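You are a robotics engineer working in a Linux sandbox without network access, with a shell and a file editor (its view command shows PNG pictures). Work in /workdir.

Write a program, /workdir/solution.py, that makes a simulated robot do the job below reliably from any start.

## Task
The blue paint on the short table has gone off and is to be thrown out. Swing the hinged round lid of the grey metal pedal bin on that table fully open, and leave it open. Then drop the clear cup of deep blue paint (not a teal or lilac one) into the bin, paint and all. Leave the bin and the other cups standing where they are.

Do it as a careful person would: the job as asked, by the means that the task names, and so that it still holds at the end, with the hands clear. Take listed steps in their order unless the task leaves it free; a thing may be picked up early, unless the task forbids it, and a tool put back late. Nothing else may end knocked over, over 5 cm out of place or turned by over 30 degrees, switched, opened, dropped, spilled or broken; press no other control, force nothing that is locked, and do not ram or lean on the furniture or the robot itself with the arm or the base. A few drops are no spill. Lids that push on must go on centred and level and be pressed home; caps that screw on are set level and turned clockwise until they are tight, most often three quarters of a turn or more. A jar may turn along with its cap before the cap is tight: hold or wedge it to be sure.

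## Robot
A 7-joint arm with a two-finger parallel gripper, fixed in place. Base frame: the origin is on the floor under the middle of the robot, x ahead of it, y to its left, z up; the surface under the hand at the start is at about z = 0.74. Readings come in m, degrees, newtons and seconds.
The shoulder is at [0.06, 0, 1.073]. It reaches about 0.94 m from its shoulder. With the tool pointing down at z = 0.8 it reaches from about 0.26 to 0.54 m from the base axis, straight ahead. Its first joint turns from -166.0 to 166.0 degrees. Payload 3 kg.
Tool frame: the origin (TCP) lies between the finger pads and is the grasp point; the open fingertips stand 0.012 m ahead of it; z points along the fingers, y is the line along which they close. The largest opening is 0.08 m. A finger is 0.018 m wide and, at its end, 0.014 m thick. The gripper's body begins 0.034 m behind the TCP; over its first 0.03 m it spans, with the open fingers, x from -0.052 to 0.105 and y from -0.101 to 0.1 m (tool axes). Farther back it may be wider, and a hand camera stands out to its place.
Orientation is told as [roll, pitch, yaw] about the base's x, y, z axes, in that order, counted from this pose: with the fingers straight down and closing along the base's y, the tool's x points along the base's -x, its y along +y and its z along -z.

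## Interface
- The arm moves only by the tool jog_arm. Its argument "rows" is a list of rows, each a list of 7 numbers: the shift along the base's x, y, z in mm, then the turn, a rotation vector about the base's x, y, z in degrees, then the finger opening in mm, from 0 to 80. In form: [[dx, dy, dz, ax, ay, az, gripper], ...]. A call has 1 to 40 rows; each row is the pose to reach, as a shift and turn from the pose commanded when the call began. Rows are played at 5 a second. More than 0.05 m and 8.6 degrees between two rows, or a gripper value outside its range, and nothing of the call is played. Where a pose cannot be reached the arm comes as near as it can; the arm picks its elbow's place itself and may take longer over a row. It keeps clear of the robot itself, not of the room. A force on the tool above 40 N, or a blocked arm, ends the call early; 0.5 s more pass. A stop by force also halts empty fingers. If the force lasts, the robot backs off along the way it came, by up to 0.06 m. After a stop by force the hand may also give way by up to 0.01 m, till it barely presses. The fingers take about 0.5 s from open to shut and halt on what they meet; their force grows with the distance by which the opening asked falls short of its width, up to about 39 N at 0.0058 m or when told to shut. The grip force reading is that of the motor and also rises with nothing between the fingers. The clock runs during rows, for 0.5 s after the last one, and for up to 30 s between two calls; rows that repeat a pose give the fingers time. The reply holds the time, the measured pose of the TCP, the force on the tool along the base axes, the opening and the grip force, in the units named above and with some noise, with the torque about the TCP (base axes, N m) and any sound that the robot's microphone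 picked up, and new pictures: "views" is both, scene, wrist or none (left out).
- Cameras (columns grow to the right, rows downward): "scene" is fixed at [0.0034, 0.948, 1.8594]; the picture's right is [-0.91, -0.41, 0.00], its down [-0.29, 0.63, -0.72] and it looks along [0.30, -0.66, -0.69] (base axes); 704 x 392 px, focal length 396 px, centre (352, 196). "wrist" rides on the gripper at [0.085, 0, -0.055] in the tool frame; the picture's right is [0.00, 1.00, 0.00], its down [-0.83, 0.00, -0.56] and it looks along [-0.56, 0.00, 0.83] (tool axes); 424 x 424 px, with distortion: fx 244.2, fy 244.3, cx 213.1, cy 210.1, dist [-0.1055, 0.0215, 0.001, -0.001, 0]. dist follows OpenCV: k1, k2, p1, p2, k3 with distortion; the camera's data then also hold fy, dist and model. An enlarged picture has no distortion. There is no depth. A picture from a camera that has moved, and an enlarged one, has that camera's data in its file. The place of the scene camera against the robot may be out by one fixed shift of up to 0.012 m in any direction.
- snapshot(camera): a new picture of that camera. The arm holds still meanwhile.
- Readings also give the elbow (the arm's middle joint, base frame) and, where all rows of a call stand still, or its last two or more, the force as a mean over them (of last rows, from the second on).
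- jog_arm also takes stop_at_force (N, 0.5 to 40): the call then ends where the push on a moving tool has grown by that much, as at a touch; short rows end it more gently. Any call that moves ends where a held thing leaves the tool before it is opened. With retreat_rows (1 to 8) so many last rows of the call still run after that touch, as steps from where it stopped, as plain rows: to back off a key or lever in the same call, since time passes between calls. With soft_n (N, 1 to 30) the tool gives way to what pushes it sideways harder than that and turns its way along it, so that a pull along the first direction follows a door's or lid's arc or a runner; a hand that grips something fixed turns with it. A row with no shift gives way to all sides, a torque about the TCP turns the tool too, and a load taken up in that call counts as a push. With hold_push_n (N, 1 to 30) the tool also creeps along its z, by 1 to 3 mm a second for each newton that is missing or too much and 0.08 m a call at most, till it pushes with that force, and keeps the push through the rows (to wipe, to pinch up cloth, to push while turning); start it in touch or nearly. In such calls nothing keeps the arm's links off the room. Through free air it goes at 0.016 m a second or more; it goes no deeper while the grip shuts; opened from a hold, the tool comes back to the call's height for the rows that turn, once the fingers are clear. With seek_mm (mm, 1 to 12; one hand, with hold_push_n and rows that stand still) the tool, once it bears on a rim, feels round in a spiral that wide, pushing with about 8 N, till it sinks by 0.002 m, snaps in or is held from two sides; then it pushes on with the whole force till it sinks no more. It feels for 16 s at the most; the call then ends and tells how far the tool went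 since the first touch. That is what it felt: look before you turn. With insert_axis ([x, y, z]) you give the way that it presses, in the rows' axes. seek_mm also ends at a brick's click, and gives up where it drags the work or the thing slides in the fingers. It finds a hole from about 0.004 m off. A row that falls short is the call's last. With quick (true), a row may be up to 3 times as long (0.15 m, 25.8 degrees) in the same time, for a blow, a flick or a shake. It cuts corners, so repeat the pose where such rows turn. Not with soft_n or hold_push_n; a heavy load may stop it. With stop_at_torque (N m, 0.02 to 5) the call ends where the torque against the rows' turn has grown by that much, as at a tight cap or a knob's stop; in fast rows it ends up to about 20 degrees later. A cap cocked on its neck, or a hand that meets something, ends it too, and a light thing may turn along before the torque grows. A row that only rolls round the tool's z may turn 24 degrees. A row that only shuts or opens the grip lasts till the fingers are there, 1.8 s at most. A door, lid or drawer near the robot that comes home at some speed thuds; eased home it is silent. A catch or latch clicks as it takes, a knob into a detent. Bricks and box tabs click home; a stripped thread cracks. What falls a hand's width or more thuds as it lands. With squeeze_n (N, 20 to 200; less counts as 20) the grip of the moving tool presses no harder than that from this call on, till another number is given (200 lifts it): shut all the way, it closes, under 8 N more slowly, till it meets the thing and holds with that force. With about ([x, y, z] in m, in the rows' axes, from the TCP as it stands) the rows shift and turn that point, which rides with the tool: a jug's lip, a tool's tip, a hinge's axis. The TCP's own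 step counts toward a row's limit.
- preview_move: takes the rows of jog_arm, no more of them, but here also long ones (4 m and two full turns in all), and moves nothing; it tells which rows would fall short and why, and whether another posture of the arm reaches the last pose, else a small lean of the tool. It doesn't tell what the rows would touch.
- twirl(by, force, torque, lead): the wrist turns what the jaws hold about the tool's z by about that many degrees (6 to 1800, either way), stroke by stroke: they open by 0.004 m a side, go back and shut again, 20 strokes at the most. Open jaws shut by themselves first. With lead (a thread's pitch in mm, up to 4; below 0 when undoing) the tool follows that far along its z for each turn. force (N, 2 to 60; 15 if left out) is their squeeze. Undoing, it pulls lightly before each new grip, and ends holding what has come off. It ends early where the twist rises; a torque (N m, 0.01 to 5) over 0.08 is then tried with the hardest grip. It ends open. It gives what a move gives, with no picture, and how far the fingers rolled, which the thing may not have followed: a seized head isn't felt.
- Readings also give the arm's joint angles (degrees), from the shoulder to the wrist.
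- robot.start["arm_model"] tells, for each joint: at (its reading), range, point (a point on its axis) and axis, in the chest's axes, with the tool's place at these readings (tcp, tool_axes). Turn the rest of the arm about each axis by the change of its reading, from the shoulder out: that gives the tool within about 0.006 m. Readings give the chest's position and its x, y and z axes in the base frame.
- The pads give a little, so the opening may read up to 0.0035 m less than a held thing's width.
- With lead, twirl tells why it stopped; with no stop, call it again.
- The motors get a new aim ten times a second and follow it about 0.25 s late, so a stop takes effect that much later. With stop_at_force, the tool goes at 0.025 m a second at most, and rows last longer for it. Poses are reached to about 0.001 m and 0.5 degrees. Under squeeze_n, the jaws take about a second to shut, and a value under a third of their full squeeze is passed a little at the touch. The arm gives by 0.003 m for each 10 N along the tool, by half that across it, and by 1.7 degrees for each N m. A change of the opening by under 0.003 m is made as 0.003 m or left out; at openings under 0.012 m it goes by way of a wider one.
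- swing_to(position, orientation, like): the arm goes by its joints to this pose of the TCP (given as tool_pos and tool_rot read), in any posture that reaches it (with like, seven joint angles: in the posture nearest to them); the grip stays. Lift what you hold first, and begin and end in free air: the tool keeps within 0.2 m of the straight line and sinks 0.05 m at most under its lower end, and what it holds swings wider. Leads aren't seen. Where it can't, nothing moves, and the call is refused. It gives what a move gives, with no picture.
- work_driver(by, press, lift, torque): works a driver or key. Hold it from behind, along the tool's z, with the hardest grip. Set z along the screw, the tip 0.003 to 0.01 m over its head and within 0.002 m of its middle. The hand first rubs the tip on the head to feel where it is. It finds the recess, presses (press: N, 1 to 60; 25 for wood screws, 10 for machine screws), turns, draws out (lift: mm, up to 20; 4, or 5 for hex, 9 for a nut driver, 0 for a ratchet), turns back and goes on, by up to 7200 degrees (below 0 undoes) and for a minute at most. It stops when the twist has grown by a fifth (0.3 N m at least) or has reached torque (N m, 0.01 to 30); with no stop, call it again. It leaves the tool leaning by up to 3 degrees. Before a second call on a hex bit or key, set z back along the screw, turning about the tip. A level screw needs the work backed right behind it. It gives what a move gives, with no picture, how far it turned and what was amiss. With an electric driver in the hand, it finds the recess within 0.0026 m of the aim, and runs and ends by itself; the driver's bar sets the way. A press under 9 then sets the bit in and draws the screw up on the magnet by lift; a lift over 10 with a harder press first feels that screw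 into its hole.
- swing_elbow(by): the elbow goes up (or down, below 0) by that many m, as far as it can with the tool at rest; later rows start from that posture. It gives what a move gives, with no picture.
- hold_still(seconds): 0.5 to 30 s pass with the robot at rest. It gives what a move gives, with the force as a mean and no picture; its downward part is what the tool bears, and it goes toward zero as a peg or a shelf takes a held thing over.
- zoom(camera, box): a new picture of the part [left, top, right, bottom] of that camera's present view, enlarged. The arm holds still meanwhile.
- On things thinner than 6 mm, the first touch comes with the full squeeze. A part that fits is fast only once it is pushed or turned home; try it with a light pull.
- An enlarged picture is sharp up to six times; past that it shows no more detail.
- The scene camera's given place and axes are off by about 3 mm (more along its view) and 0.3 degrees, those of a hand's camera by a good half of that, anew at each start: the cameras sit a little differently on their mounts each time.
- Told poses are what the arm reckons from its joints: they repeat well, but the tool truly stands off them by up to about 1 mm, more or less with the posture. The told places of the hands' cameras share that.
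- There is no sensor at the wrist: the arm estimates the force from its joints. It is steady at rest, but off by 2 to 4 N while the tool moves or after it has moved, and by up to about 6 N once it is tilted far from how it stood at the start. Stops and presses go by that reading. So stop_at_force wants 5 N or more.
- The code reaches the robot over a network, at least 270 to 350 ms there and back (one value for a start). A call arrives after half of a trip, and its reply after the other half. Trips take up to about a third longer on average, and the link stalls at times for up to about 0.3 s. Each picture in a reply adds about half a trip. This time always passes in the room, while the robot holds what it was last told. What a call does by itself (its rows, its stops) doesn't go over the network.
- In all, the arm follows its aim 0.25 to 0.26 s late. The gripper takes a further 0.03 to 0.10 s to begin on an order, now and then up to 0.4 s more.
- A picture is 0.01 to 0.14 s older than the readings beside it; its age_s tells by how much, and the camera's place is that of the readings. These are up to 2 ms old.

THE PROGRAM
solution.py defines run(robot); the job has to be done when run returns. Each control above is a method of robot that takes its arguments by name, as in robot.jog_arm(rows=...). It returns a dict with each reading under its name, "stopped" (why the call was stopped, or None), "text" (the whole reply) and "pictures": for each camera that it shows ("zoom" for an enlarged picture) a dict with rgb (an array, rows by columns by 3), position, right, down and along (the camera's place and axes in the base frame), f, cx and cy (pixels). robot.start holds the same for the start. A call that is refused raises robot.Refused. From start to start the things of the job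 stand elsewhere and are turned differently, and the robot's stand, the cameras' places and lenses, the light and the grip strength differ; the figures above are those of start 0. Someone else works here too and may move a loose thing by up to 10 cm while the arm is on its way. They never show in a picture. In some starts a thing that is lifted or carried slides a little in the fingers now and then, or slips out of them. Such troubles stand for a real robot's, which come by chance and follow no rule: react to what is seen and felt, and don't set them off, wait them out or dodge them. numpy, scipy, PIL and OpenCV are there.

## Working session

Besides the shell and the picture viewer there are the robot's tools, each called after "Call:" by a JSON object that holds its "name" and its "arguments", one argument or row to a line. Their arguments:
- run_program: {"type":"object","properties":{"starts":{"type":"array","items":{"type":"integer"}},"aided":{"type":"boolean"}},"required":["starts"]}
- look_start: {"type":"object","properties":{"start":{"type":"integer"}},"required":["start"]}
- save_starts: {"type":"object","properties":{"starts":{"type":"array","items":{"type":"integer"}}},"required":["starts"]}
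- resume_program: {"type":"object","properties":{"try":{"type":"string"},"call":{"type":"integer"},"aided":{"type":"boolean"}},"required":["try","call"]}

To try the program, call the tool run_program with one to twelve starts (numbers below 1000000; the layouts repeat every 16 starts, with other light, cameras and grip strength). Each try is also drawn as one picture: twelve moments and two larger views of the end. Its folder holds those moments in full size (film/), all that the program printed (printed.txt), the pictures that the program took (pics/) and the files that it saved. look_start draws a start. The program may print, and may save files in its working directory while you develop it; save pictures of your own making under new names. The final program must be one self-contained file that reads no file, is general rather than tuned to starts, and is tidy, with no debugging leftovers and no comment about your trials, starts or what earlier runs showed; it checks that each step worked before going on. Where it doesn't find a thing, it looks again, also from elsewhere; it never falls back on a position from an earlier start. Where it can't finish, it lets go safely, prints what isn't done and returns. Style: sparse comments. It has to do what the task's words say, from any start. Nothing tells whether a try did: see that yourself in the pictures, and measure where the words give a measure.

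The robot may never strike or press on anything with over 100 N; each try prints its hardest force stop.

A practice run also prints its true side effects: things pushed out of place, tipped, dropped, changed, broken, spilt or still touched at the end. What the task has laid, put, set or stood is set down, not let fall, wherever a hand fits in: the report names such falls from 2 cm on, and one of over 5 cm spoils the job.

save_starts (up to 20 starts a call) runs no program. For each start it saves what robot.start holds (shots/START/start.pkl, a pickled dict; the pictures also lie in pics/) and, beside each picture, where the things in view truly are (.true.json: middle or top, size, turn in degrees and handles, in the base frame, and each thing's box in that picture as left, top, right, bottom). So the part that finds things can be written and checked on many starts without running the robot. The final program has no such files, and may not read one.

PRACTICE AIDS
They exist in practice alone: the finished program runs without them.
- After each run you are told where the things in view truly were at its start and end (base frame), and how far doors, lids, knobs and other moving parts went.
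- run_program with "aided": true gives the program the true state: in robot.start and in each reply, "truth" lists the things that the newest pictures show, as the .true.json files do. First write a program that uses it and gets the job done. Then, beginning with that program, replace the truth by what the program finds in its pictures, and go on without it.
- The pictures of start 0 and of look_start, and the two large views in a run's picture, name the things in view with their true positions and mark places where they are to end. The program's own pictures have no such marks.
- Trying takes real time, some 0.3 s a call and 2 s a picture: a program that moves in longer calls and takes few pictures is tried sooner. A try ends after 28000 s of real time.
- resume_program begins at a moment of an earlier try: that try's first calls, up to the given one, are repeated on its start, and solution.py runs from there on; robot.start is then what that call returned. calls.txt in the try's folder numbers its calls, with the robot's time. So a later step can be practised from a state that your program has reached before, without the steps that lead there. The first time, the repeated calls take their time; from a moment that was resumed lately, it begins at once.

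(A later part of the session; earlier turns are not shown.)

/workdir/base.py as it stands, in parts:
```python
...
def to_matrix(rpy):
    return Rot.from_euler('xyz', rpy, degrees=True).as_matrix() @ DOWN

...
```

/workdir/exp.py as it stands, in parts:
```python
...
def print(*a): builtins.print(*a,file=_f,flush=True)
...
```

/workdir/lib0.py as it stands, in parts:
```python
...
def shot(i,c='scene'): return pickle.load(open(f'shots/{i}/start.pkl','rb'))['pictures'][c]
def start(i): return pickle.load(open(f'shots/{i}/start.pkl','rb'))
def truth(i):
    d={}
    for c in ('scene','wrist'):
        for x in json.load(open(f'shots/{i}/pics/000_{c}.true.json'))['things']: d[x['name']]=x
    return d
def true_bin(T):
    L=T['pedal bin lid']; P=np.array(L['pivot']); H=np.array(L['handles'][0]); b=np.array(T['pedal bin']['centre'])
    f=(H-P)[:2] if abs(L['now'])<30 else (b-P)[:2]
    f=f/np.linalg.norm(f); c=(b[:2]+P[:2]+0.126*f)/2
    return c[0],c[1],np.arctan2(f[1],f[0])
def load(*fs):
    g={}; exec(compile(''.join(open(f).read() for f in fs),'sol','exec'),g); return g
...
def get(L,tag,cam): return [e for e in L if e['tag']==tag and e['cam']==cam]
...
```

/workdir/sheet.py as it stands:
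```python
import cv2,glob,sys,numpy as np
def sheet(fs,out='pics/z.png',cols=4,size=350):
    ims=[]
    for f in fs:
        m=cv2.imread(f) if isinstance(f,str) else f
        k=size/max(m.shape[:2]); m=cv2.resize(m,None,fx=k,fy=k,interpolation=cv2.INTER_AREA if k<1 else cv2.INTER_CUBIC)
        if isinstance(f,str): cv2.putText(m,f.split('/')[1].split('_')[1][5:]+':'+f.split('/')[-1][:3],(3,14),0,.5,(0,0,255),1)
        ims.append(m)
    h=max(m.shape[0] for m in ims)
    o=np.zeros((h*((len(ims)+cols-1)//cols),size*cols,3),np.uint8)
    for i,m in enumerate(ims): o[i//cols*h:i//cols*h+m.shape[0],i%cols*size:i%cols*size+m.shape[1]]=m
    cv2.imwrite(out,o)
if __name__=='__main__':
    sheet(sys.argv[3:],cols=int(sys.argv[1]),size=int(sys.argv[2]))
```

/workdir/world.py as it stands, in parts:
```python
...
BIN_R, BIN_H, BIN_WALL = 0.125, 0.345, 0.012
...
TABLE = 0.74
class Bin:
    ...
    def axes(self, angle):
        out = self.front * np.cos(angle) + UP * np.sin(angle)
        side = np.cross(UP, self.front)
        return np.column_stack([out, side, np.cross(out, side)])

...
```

```bash
cd /workdir && cat cal.py && python3 - <<'E'
from lib0 import *
from sheet import sheet
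sheet([shot(i)['rgb'][...,::-1] for i in range(32,44)],'pics/z.png',3,660)
sheet([shot(i,'wrist')['rgb'][...,::-1] for i in range(32,48)],'pics/z2.png',4,424)
E
nproc
```

```text
from lib0 import *
globals().update(load('base.py','world.py'))
D=logs()
def samp(p,X):
    uv=proj(p,X).astype(np.float32); return cv2.remap(p['rgb'][...,::-1].copy(),uv[...,0],uv[...,1],cv2.INTER_LINEAR)
acc=[];acc2=[];acc3=[];acc4=[]
for k,L in D.items():
    e=get(L,'top','zoom')[0]; b=Bin(*true_bin(tr(e)))
    r,s=np.meshgrid(np.arange(-0.02,0.28,0.0005),np.arange(-.06,.06,.0005))
    acc.append(samp(e['pic'],b.hinge+np.stack([r,s,0*r+0.004],-1)@b.axes(0).T).astype(float))
    e=get(L,'open','zoom')[0]
    r,s=np.meshgrid(np.arange(-0.02,0.28,0.0005),np.arange(-.14,.14,.0005))
    acc4.append(samp(e['pic'],b.hinge+np.stack([r,s,0*r-0.002],-1)@b.axes(LID_OPEN).T).astype(float))
    acc2.append(samp(e['pic'],b.hinge+np.stack([r,s,0*r-0.004],-1)@b.axes(0).T).astype(float))
o=np.vstack([np.hstack([np.median(acc,0)]*2),np.hstack([np.median(acc2,0),np.median(acc4,0)])]).astype(np.uint8)
for x in (0.25,0.27,0,-0.01):
    for o0 in (0,600): cv2.line(o,(int((x+.02)/.0005)+o0,110),(int((x+.02)/.0005)+o0,130),(0,0,255),1); cv2.line(o,(int((x+.02)/.0005)+o0,510),(int((x+.02)/.0005)+o0,530),(0,0,255),1)
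cv2.imwrite('pics/z.png',o)
M=np.median(acc,0).mean(-1)
print('along',M[118:122].mean(0)[[*range(16,50,2),*range(530,596,2)]].round())
print('across tab',M[:,560][30:60:2].round(),M[:,560][180:210:2].round())
# cup: radius and height of paint disc and rim from two views
for k,L in D.items():
    out=[]
    es=[get(L,'cup','zoom')[0],get(L,'hover','zoom')[0]]
    c=np.array(tr(es[0])['paint cup']['centre'])
    from scipy.optimize import minimize
    def blue(p): 
        m=p['rgb'].astype(np.float32); return cv2.GaussianBlur((m[...,2]-m[...,0])/(m.sum(-1)+30),(0,0),1.2)
    Bs=[blue(e['pic']) for e in es]; Gs=[cv2.GaussianBlur(e['pic']['rgb'].astype(np.float32).mean(-1),(0,0),1) for e in es]
    a=np.linspace(0,2*np.pi,90,endpoint=False); u=np.stack([np.cos(a),np.sin(a),0*a],-1)
    def val(I,p,X):
        uv=proj(p,X); from scipy.ndimage import map_coordinates; return map_coordinates(I,[uv[:,1],uv[:,0]],order=1)
    def f(x):
        C=c+np.array([x[0],x[1],x[2]])/1000; return -sum((val(B,e['pic'],C+u*(x[3]/1000-.001))-val(B,e['pic'],C+u*(x[3]/1000+.001))).mean() for B,e in zip(Bs,es))
    def g(x):
        C=c+np.array([x[0],x[1],x[2]])/1000; return -sum(np.minimum(2*val(B,e['pic'],C+u*(x[3]/1000))-val(B,e['pic'],C+u*(x[3]/1000+.0025))-val(B,e['pic'],C+u*(x[3]/1000-.0025)),40).mean() for B,e in zip(Gs,es))
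    rng=np.random.default_rng(0)
    r1=min((minimize(f,np.array([0,0,-5,25])+rng.normal(0,1,4)*[1,1,4,1],method='Powell') for _ in range(4)),key=lambda r:r.fun)
    r2=min((minimize(g,np.array([r1.x[0],r1.x[1],41,31])+rng.normal(0,1,4)*[1,1,2,1],method='Powell') for _ in range(4)),key=lambda r:r.fun)
    print(k,r1.x.round(1),r2.x.round(1))
2
```

View /workdir/pics/z.png

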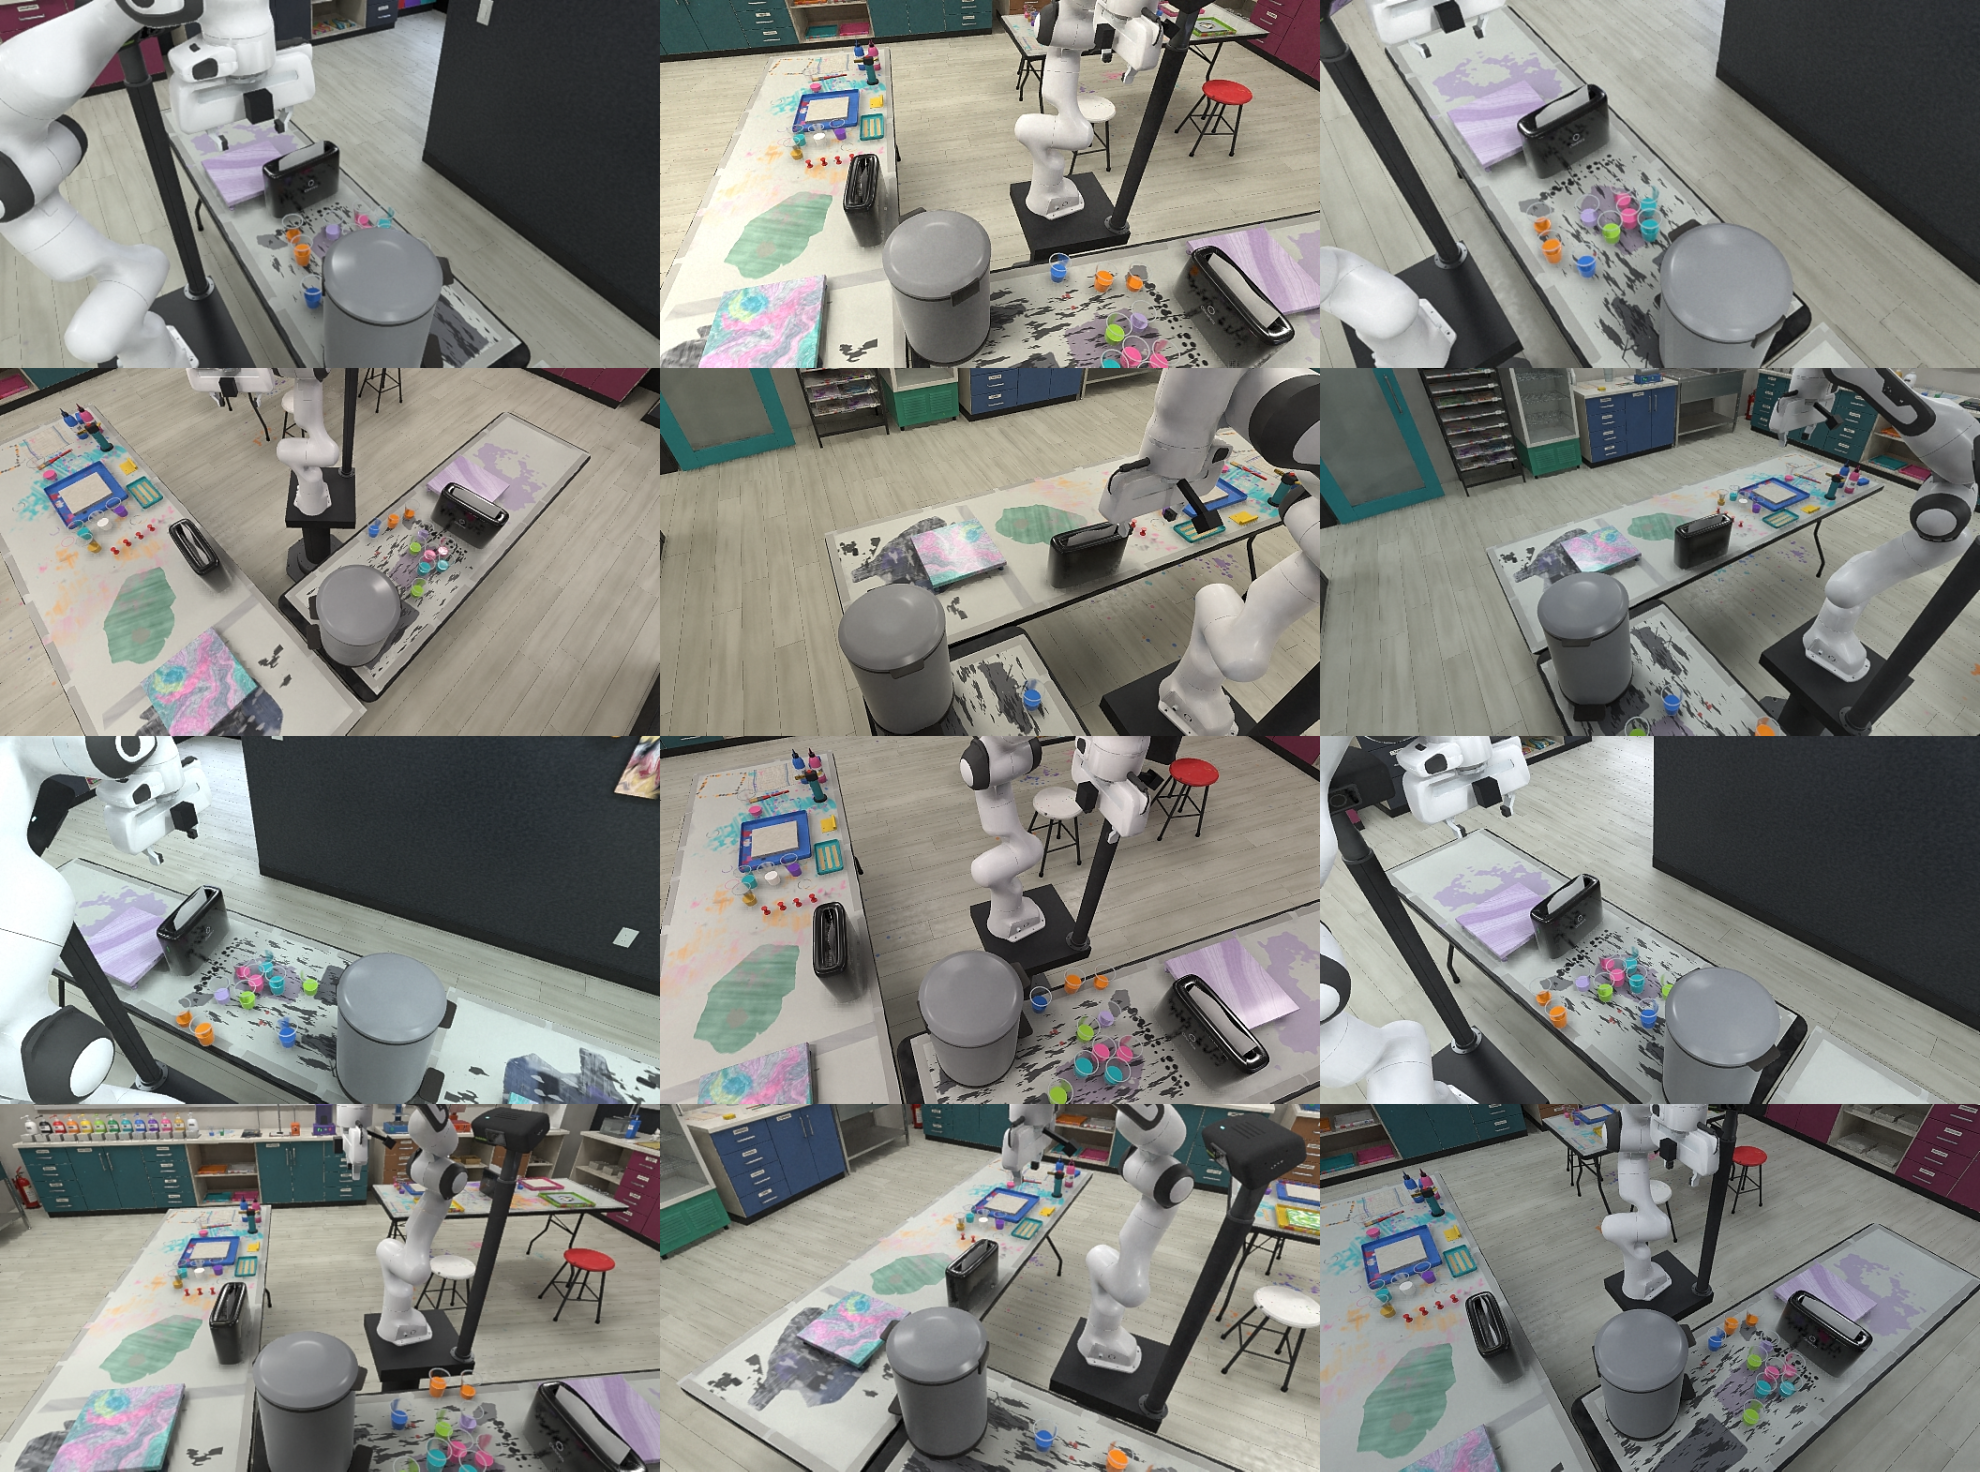

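View /workdir/pics/z2.png

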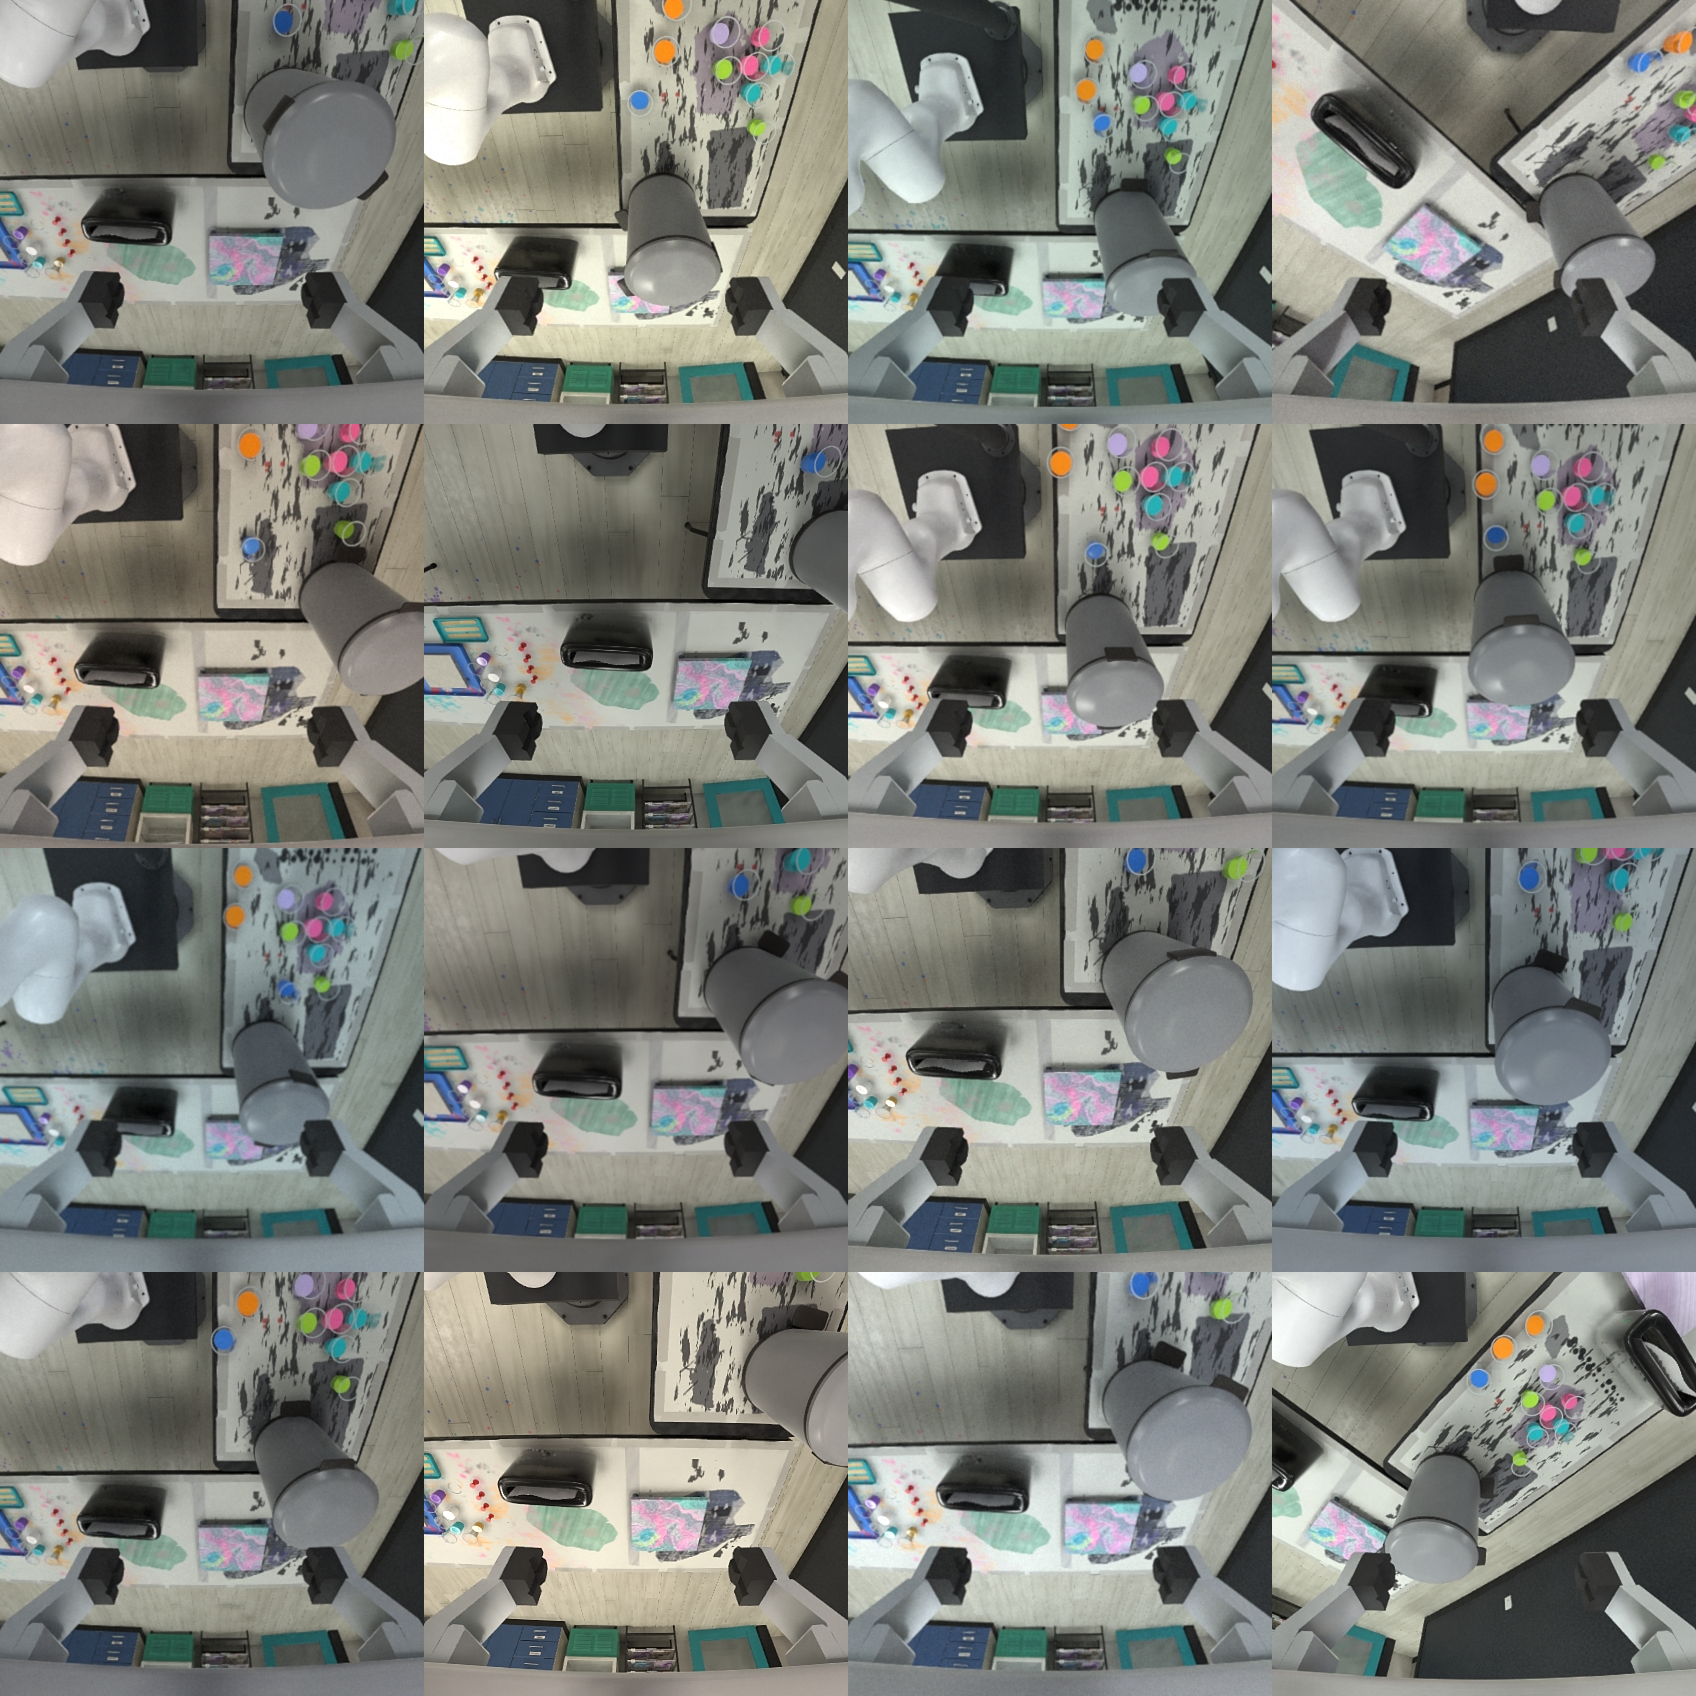

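```bash
cd /workdir && cat > view.py <<'E'

import cv2

class View:
    """A picture with its camera."""

    def __init__(self, pic, shift=0.0):
        self.rgb = np.asarray(pic['rgb'], np.float32)
        self.place = np.array(pic['position'], float) + shift
        self.axes = np.array([pic['right'], pic['down'], pic['along']], float)
        self.f = np.array([pic['f'], pic.get('fy', pic['f'])])
        self.centre = np.array([pic['cx'], pic['cy']])
        self.dist = np.zeros(5) if pic.get('dist') is None else np.array(pic['dist'], float)
        self.size = np.array(self.rgb.shape[1::-1])
        self.log = np.log(self.rgb + 12)
        self.hidden = None

    def project(self, X):
        d = (X - self.place) @ self.axes.T
        x, y = np.moveaxis(np.clip(d[..., :2] / np.maximum(d[..., 2:], 1e-6), -2.5, 2.5), -1, 0)
        k1, k2, p1, p2, k3 = self.dist
        r = x * x + y * y
        g = 1 + r * (k1 + r * (k2 + r * k3))
        return self.centre + self.f * np.stack([x * g + 2 * p1 * x * y + p2 * (r + 2 * x * x), y * g + p1 * (r + 2 * y * y) + 2 * p2 * x * y], -1)

    def pixel(self, X):
        """The size of a pixel at X."""
        return np.linalg.norm(X - self.place, axis=-1) / self.f[0]

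    def read(self, image, X):
        """The image's values where X shows; NaN outside the picture."""
        uv = self.project(X).astype(np.float32)
        flat = uv.reshape(-1, 2)
        flat = np.resize(flat, (-(-len(flat) // 1000), 1000, 2))
        out = cv2.remap(image, flat, None, cv2.INTER_LINEAR, borderValue=(np.nan,) * 4)
        return out.reshape((-1,) + image.shape[2:])[:uv.size // 2].reshape(uv.shape[:-1] + image.shape[2:])
E
python3 - <<'E'
from lib0 import *
from sheet import sheet
globals().update(load('base.py','world.py','view.py'))
ims=[]
for i in range(32,48):
  for cam in ('scene','wrist'):
    v=View(shot(i,cam)); x,y,yaw=true_bin(truth(i))
    g=np.arange(-.2,.2,.001); X=np.stack([*np.meshgrid(g+x,g+y),np.full((len(g),len(g)),1.085)],-1)
    m=np.nan_to_num(v.read(v.rgb,X)).astype(np.uint8)[...,::-1].copy()
    for a in np.arange(0,6.28,.2): cv2.circle(m,(int(200+125*np.cos(a)),int(200+125*np.sin(a))),1,(0,0,255),-1)
    ims.append(m)
sheet(ims,'pics/z.png',6,320)
E
```

```text
(no output)
```

View /workdir/pics/z.png

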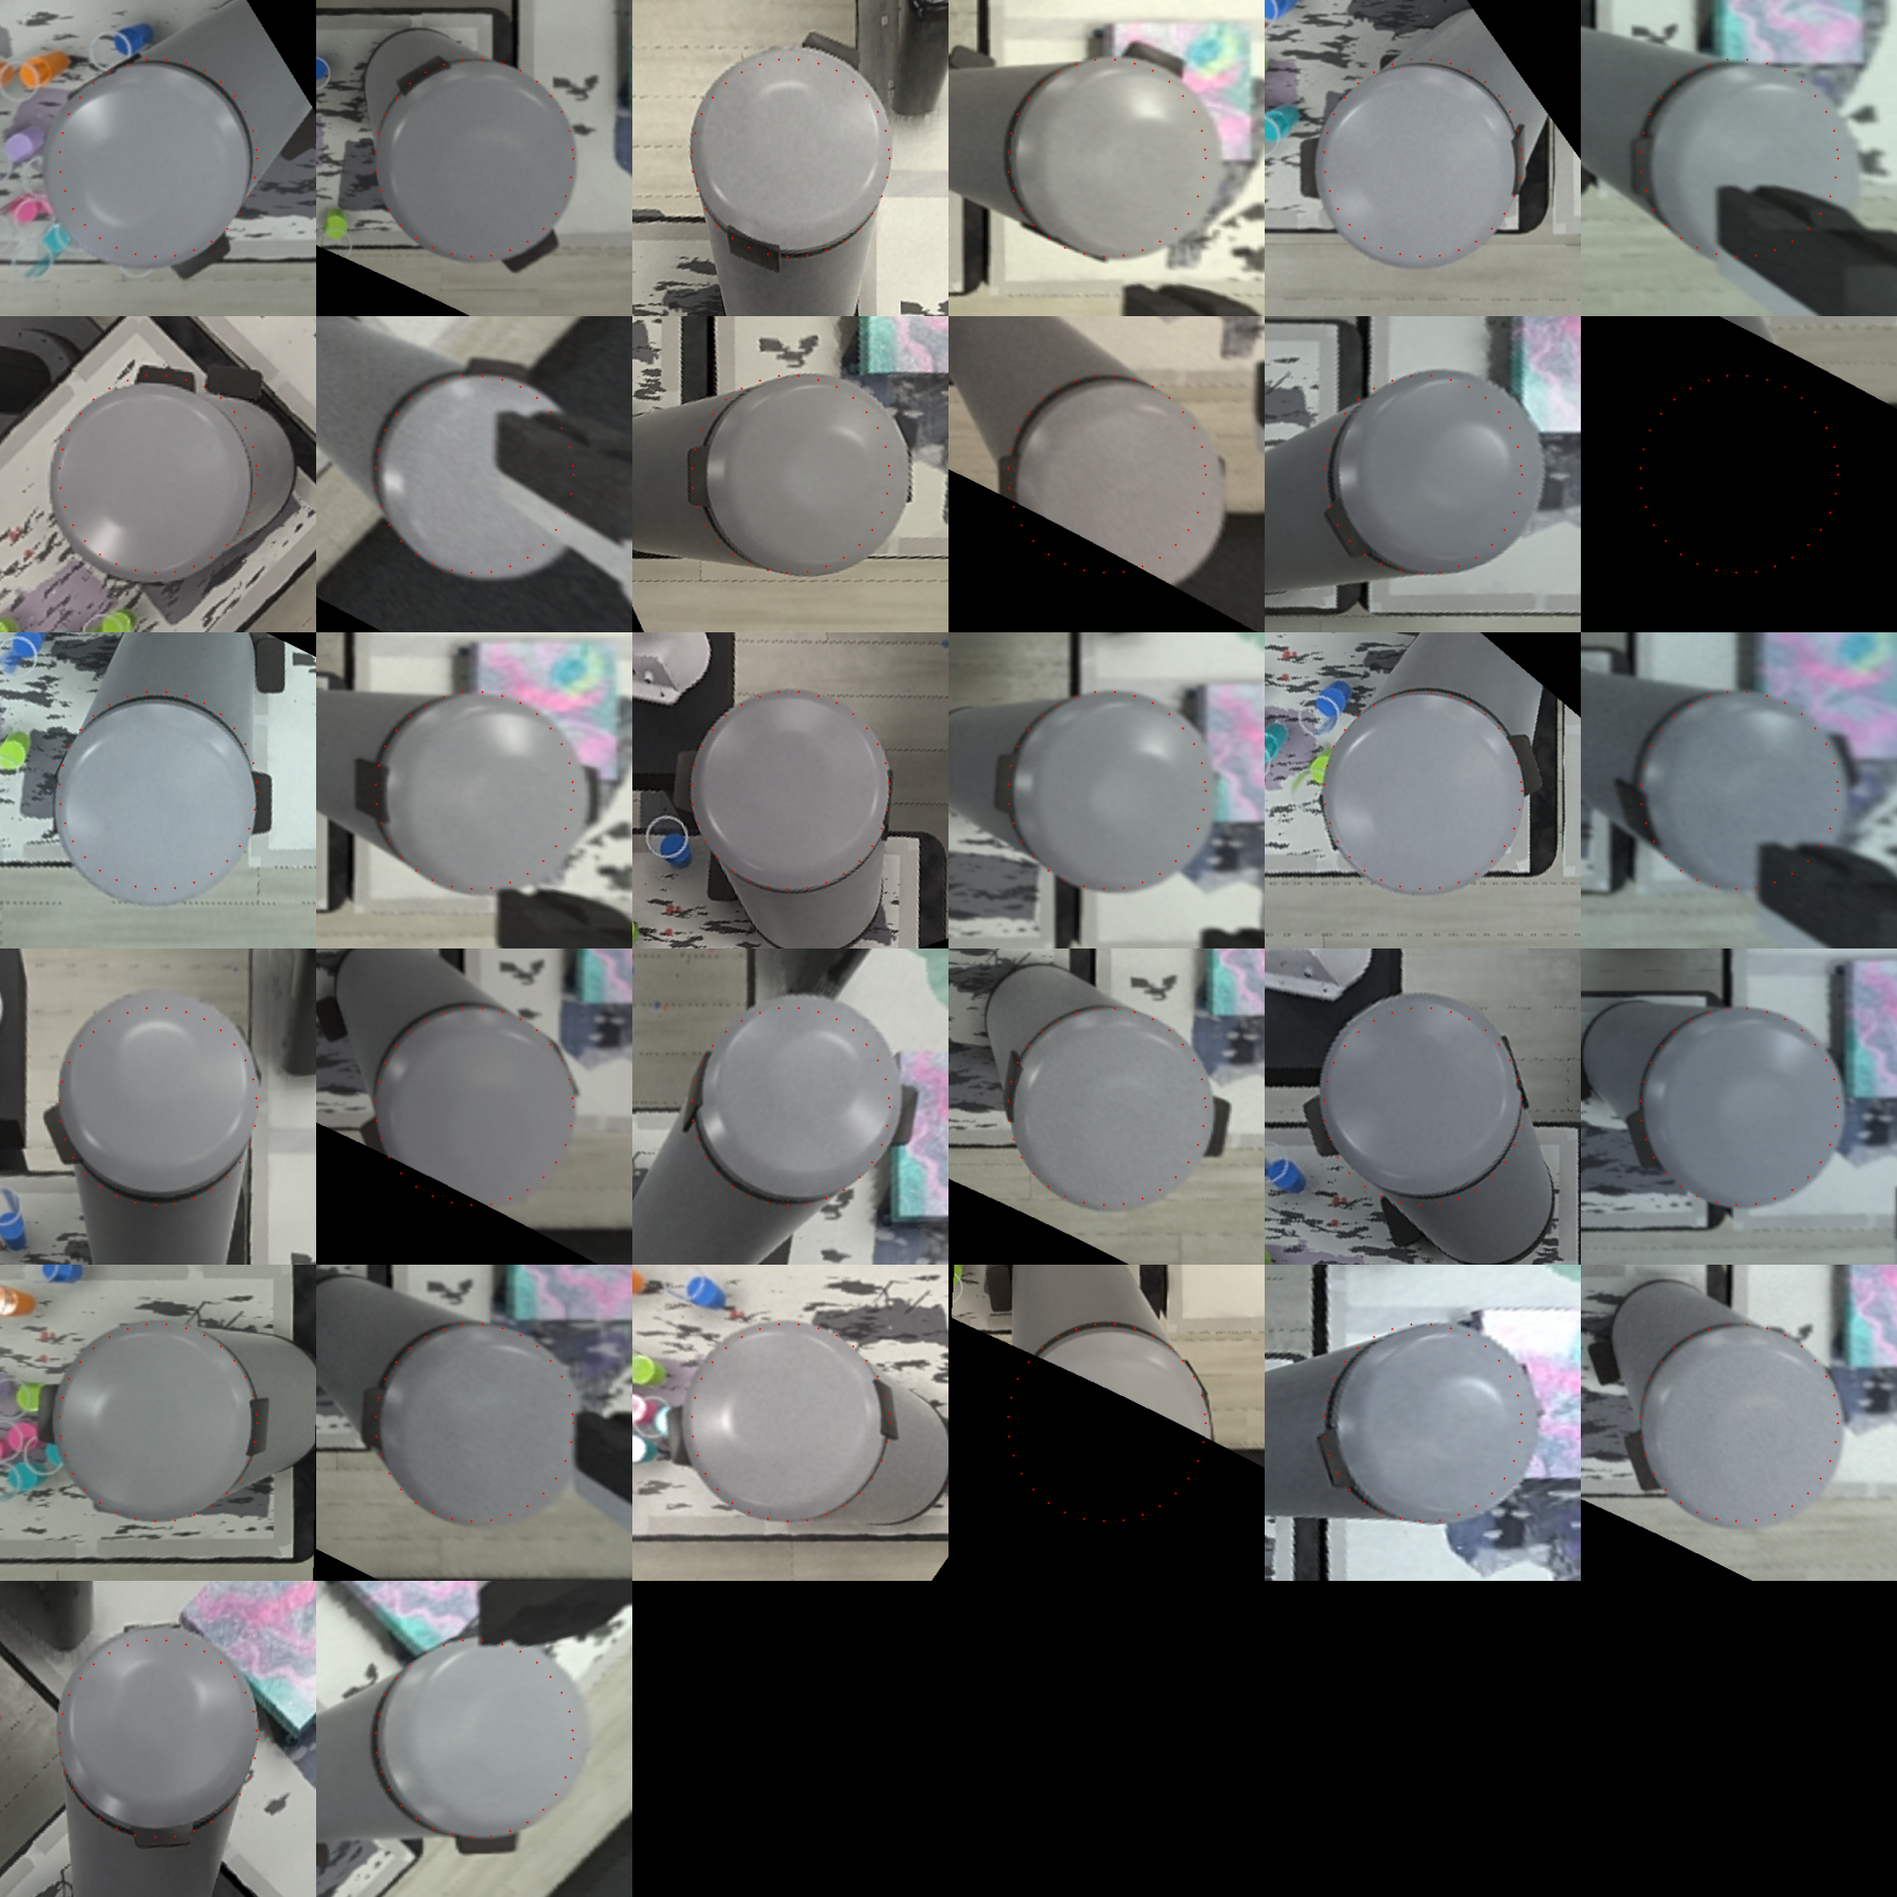

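```bash
cd /workdir && cat > seebin.py <<'E'

def circle(n):
    a = np.arange(n) * 2 * np.pi / n
    return np.stack([np.cos(a), np.sin(a), 0 * a], -1)

def level_grid(xy, half, step, z):
    g = np.arange(-half, half + step / 2, step)
    return np.stack([*np.meshgrid(xy[0] + g, xy[1] + g), np.full((len(g), len(g)), z)], -1)

def lid_guesses(view, count=4):
    """Places within reach where a plain grey disc of the lid's size shows at the lid's height, as (score, xy)."""
    step = 0.005
    X = level_grid((0, 0), 1.15, step, TABLE + BIN_H + 0.012)
    flat = view.read(cv2.GaussianBlur(view.log, (0, 0), 0.8), X)
    gy, gx = np.gradient(flat, axis=(0, 1))
    edges = np.zeros(X.shape[:2], np.float32)
    for u in circle(48):
        across, along = (np.linalg.norm(gx * a + gy * b, axis=-1) for a, b in ((u[0], u[1]), (u[1], -u[0])))
        edge = cv2.dilate(np.nan_to_num(np.clip((across - 1.5 * along) / 0.06, 0, 1)).astype(np.float32), np.ones((3, 3)))
        edges += np.roll(edge, tuple(np.rint(-u[1::-1] * BIN_R / step).astype(int)), (0, 1)) / 48
    light = flat.mean(-1)
    plain = (np.linalg.norm(np.hypot(gx, gy), axis=-1) < 0.06) & (np.ptp(flat, axis=-1) < 0.35) & (light > np.log(55)) & (light < np.log(235))
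    disc = cv2.getStructuringElement(cv2.MORPH_ELLIPSE, (41, 41)).astype(np.float32)
    score = edges * cv2.filter2D(plain.astype(np.float32), -1, disc / disc.sum()) ** 2
    reach = np.linalg.norm(X[..., :2], axis=-1)
    score[(reach < 0.3) | (reach > 1.0)] = 0
    score = cv2.GaussianBlur(score, (0, 0), 1)
    out = []
    for _ in range(count):
        k = np.unravel_index(np.argmax(score), score.shape)
        out.append((score[k], X[k][:2]))
        score[np.linalg.norm(X - X[k], axis=-1) < 0.1] = 0
    return out
E
python3 - <<'E'
from lib0 import *
import time
globals().update(load('base.py','world.py','view.py','seebin.py'))
for cam in ('scene','wrist'):
  R=[]
  for i in [*range(16),*range(32,92)]:
    v=View(shot(i,cam)); x,y,yaw=true_bin(truth(i)); t=time.time()
    g=lid_guesses(v); R.append((i,g[0][0],g[1][0],np.linalg.norm(g[0][1]-(x,y))*1000))
  R=np.array(R); print(cam,time.time()-t); print(np.percentile(R[:,1:],[0,10,50,90,100],axis=0).round(2)); print(R[(R[:,3]>20)].round(2))
E
```

```text
scene 0.7613081932067871
[[ 0.71  0.38  1.96]
 [ 0.78  0.47  4.2 ]
 [ 0.86  0.52  8.14]
 [ 0.94  0.58 15.32]
 [ 0.97  0.65 24.88]]
[[36.    0.87  0.63 20.49]
 [61.    0.81  0.51 24.88]]
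wrist 0.48650503158569336
[[4.0000e-01 3.4000e-01 6.8000e-01]
 [4.3000e-01 3.8000e-01 2.1000e+00]
 [7.6000e-01 4.4000e-01 5.9300e+00]
 [9.2000e-01 5.0000e-01 6.9193e+02]
 [9.7000e-01 5.8000e-01 9.7741e+02]]
[[2.0000e+00 4.3000e-01 4.1000e-01 5.5434e+02]
 [4.0000e+00 5.2000e-01 4.3000e-01 5.3035e+02]
 [5.0000e+00 5.0000e-01 4.4000e-01 5.6954e+02]
 [1.2000e+01 4.3000e-01 3.4000e-01 7.6871e+02]
 [3.4000e+01 4.6000e-01 4.5000e-01 5.5651e+02]
 [3.7000e+01 4.5000e-01 3.9000e-01 9.7741e+02]
 [4.5000e+01 4.5000e-01 3.6000e-01 8.5152e+02]
 [5.0000e+01 6.1000e-01 5.8000e-01 7.0743e+02]
 [5.2000e+01 4.0000e-01 3.7000e-01 6.7448e+02]
 [5.3000e+01 4.8000e-01 4.2000e-01 5.8163e+02]
 [5.6000e+01 4.2000e-01 3.7000e-01 7.9933e+02]
 [6.1000e+01 4.3000e-01 4.2000e-01 6.7644e+02]
 [6.6000e+01 4.2000e-01 4.1000e-01 5.3316e+02]
 [7.2000e+01 4.4000e-01 4.3000e-01 8.3846e+02]
 [7.3000e+01 4.0000e-01 3.7000e-01 8.5036e+02]
 [7.4000e+01 4.6000e-01 4.1000e-01 5.9330e+02]
 [7.8000e+01 4.4000e-01 4.0000e-01 5.5003e+02]
 [8.4000e+01 4.1000e-01 4.1000e-01 6.2056e+02]
 [8.8000e+01 4.1000e-01 3.5000e-01 6.1845e+02]
 [9.1000e+01 6.0000e-01 5.8000e-01 7.8095e+02]]
```

```bash
cd /workdir && python3 - <<'E'
from lib0 import *
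from sheet import sheet
globals().update(load('base.py','world.py','view.py','seebin.py'))
ims=[]
for i in (32,33,37,40,44,47):
    s=start(i); p=s['pictures']['wrist']; v=View(p); R=to_matrix(s['tool_rot']); t=np.array(s['tool_pos'])
    for sgn,x0 in ((-1,55),(1,285)):
        m=cv2.resize(p['rgb'][260:345,x0:x0+85,::-1],None,fx=6,fy=6,interpolation=cv2.INTER_CUBIC)
        P=[[.009,sgn*.0485,z] for z in np.linspace(-.006,.011,8)]+[[x,sgn*.04,-.006] for x in np.linspace(-.009,.009,8)]+[[.009,sgn*y,-.006] for y in np.linspace(.04,.0485,5)]
        for u in v.project(t+np.array(P)@R.T): cv2.circle(m,tuple(((u-(x0,260)+.5)*6).astype(int)),2,(0,0,255),-1)
        ims.append(m)
sheet(ims,'pics/z.png',4,480)
E
```

```text
(no output)
```

View /workdir/pics/z.png

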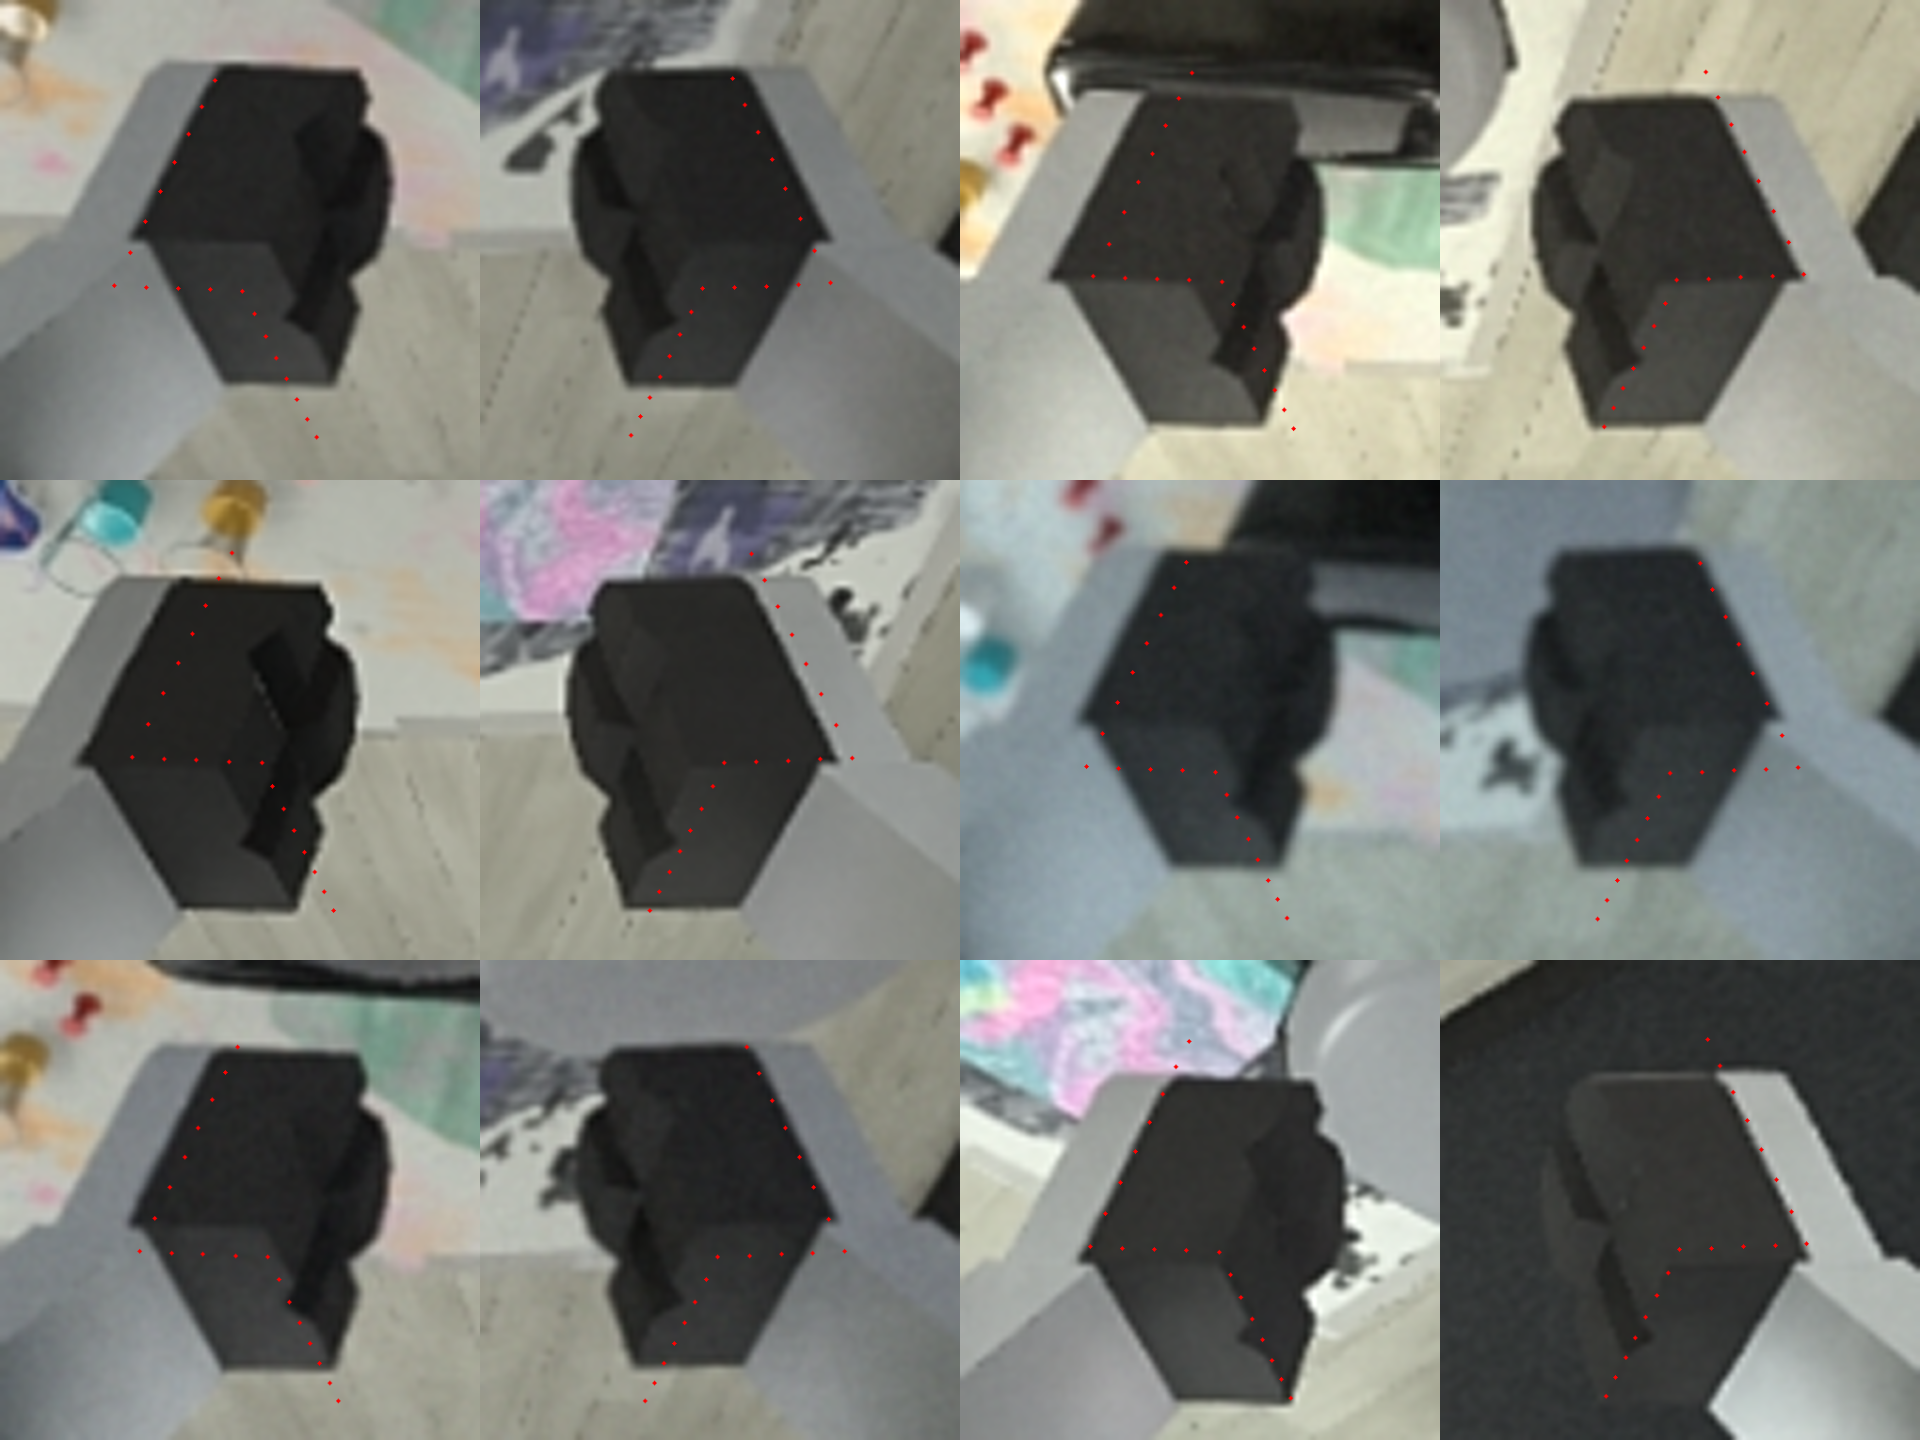

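```bash
cd /workdir && cat > mount.py <<'E'

def climb(score, x, step, rounds, reach=2):
    """Grid search about x that narrows by half each round; score takes a batch of candidates."""
    n = len(x)
    offsets = np.stack(np.meshgrid(*[np.arange(-reach, reach + 1)] * n), -1).reshape(-1, n)
    for k in range(rounds):
        tried = x + offsets * step / 2 ** k
        s = score(tried)
        x = tried[np.argmax(s)]
        offsets = offsets[np.abs(offsets).max(1) <= 2]
    return x, s.max()

PA,PB=0.049,0.0485
def mount_error(pic, p, R):
    """How far the hand camera sits from its told place, in tool axes, by the edges of the open fingers' black pads."""
    view = View(pic)
    light = cv2.GaussianBlur(view.rgb.mean(-1), (0, 0), 0.7)
    edge = np.array([[0.009, PA, z] for z in np.linspace(-0.004, 0.009, 8)] + [[x, PB, -0.006] for x in np.linspace(-0.007, 0.007, 8)])
    edge = np.vstack([edge, edge * [1, -1, 1]])
    out = 0.0005 * np.sign(edge) * [0, 1, 0]

    def score(shift):
        inner, outer = (view.read(light, p + (edge + k * out - shift[:, None]) @ R.T) for k in (-1, 1))
        return np.sqrt(np.maximum(outer - inner, 0) / (outer + inner + 20)).mean(-1)

    shift, best = climb(score, np.zeros(3), 0.0007, 3, reach=10)
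    return shift, best
E
python3 - <<'E'
from lib0 import *
import time
G=load('base.py','world.py','view.py','seebin.py','mount.py'); globals().update(G)
S=[start(i) for i in [*range(16),*range(32,92)]]
for PA,PB in ((.049,.0485),(.0495,.0485),(.049,.048)):
  G['PA'],G['PB']=PA,PB; t=time.time()
  R=np.array([[*(r[0]*1000),r[1]] for s in S for r in [mount_error(s['pictures']['wrist'],np.array(s['tool_pos']),to_matrix(s['tool_rot']))]])
  print(PA,PB,(time.time()-t)/76,R.mean(0).round(2),R.std(0).round(2),R.min(0).round(2),R.max(0).round(2))
E
```

```text
0.049 0.0485 0.05369725980256733 [-0.33  0.21 -0.54  0.57] [1.45 1.12 2.07 0.02] [-4.55 -2.28 -5.07  0.52] [3.85 2.28 5.42 0.61]
0.0495 0.0485 0.05778975235788446 [ 0.41  0.21 -0.55  0.58] [1.47 1.12 2.06 0.02] [-3.85 -2.28 -5.07  0.53] [4.55 2.28 5.42 0.62]
0.049 0.048 0.05991348781083759 [-0.37  0.21 -0.05  0.58] [1.45 1.12 2.04 0.02] [-4.55 -2.28 -4.55  0.53] [3.85 2.28 5.95 0.62]
```

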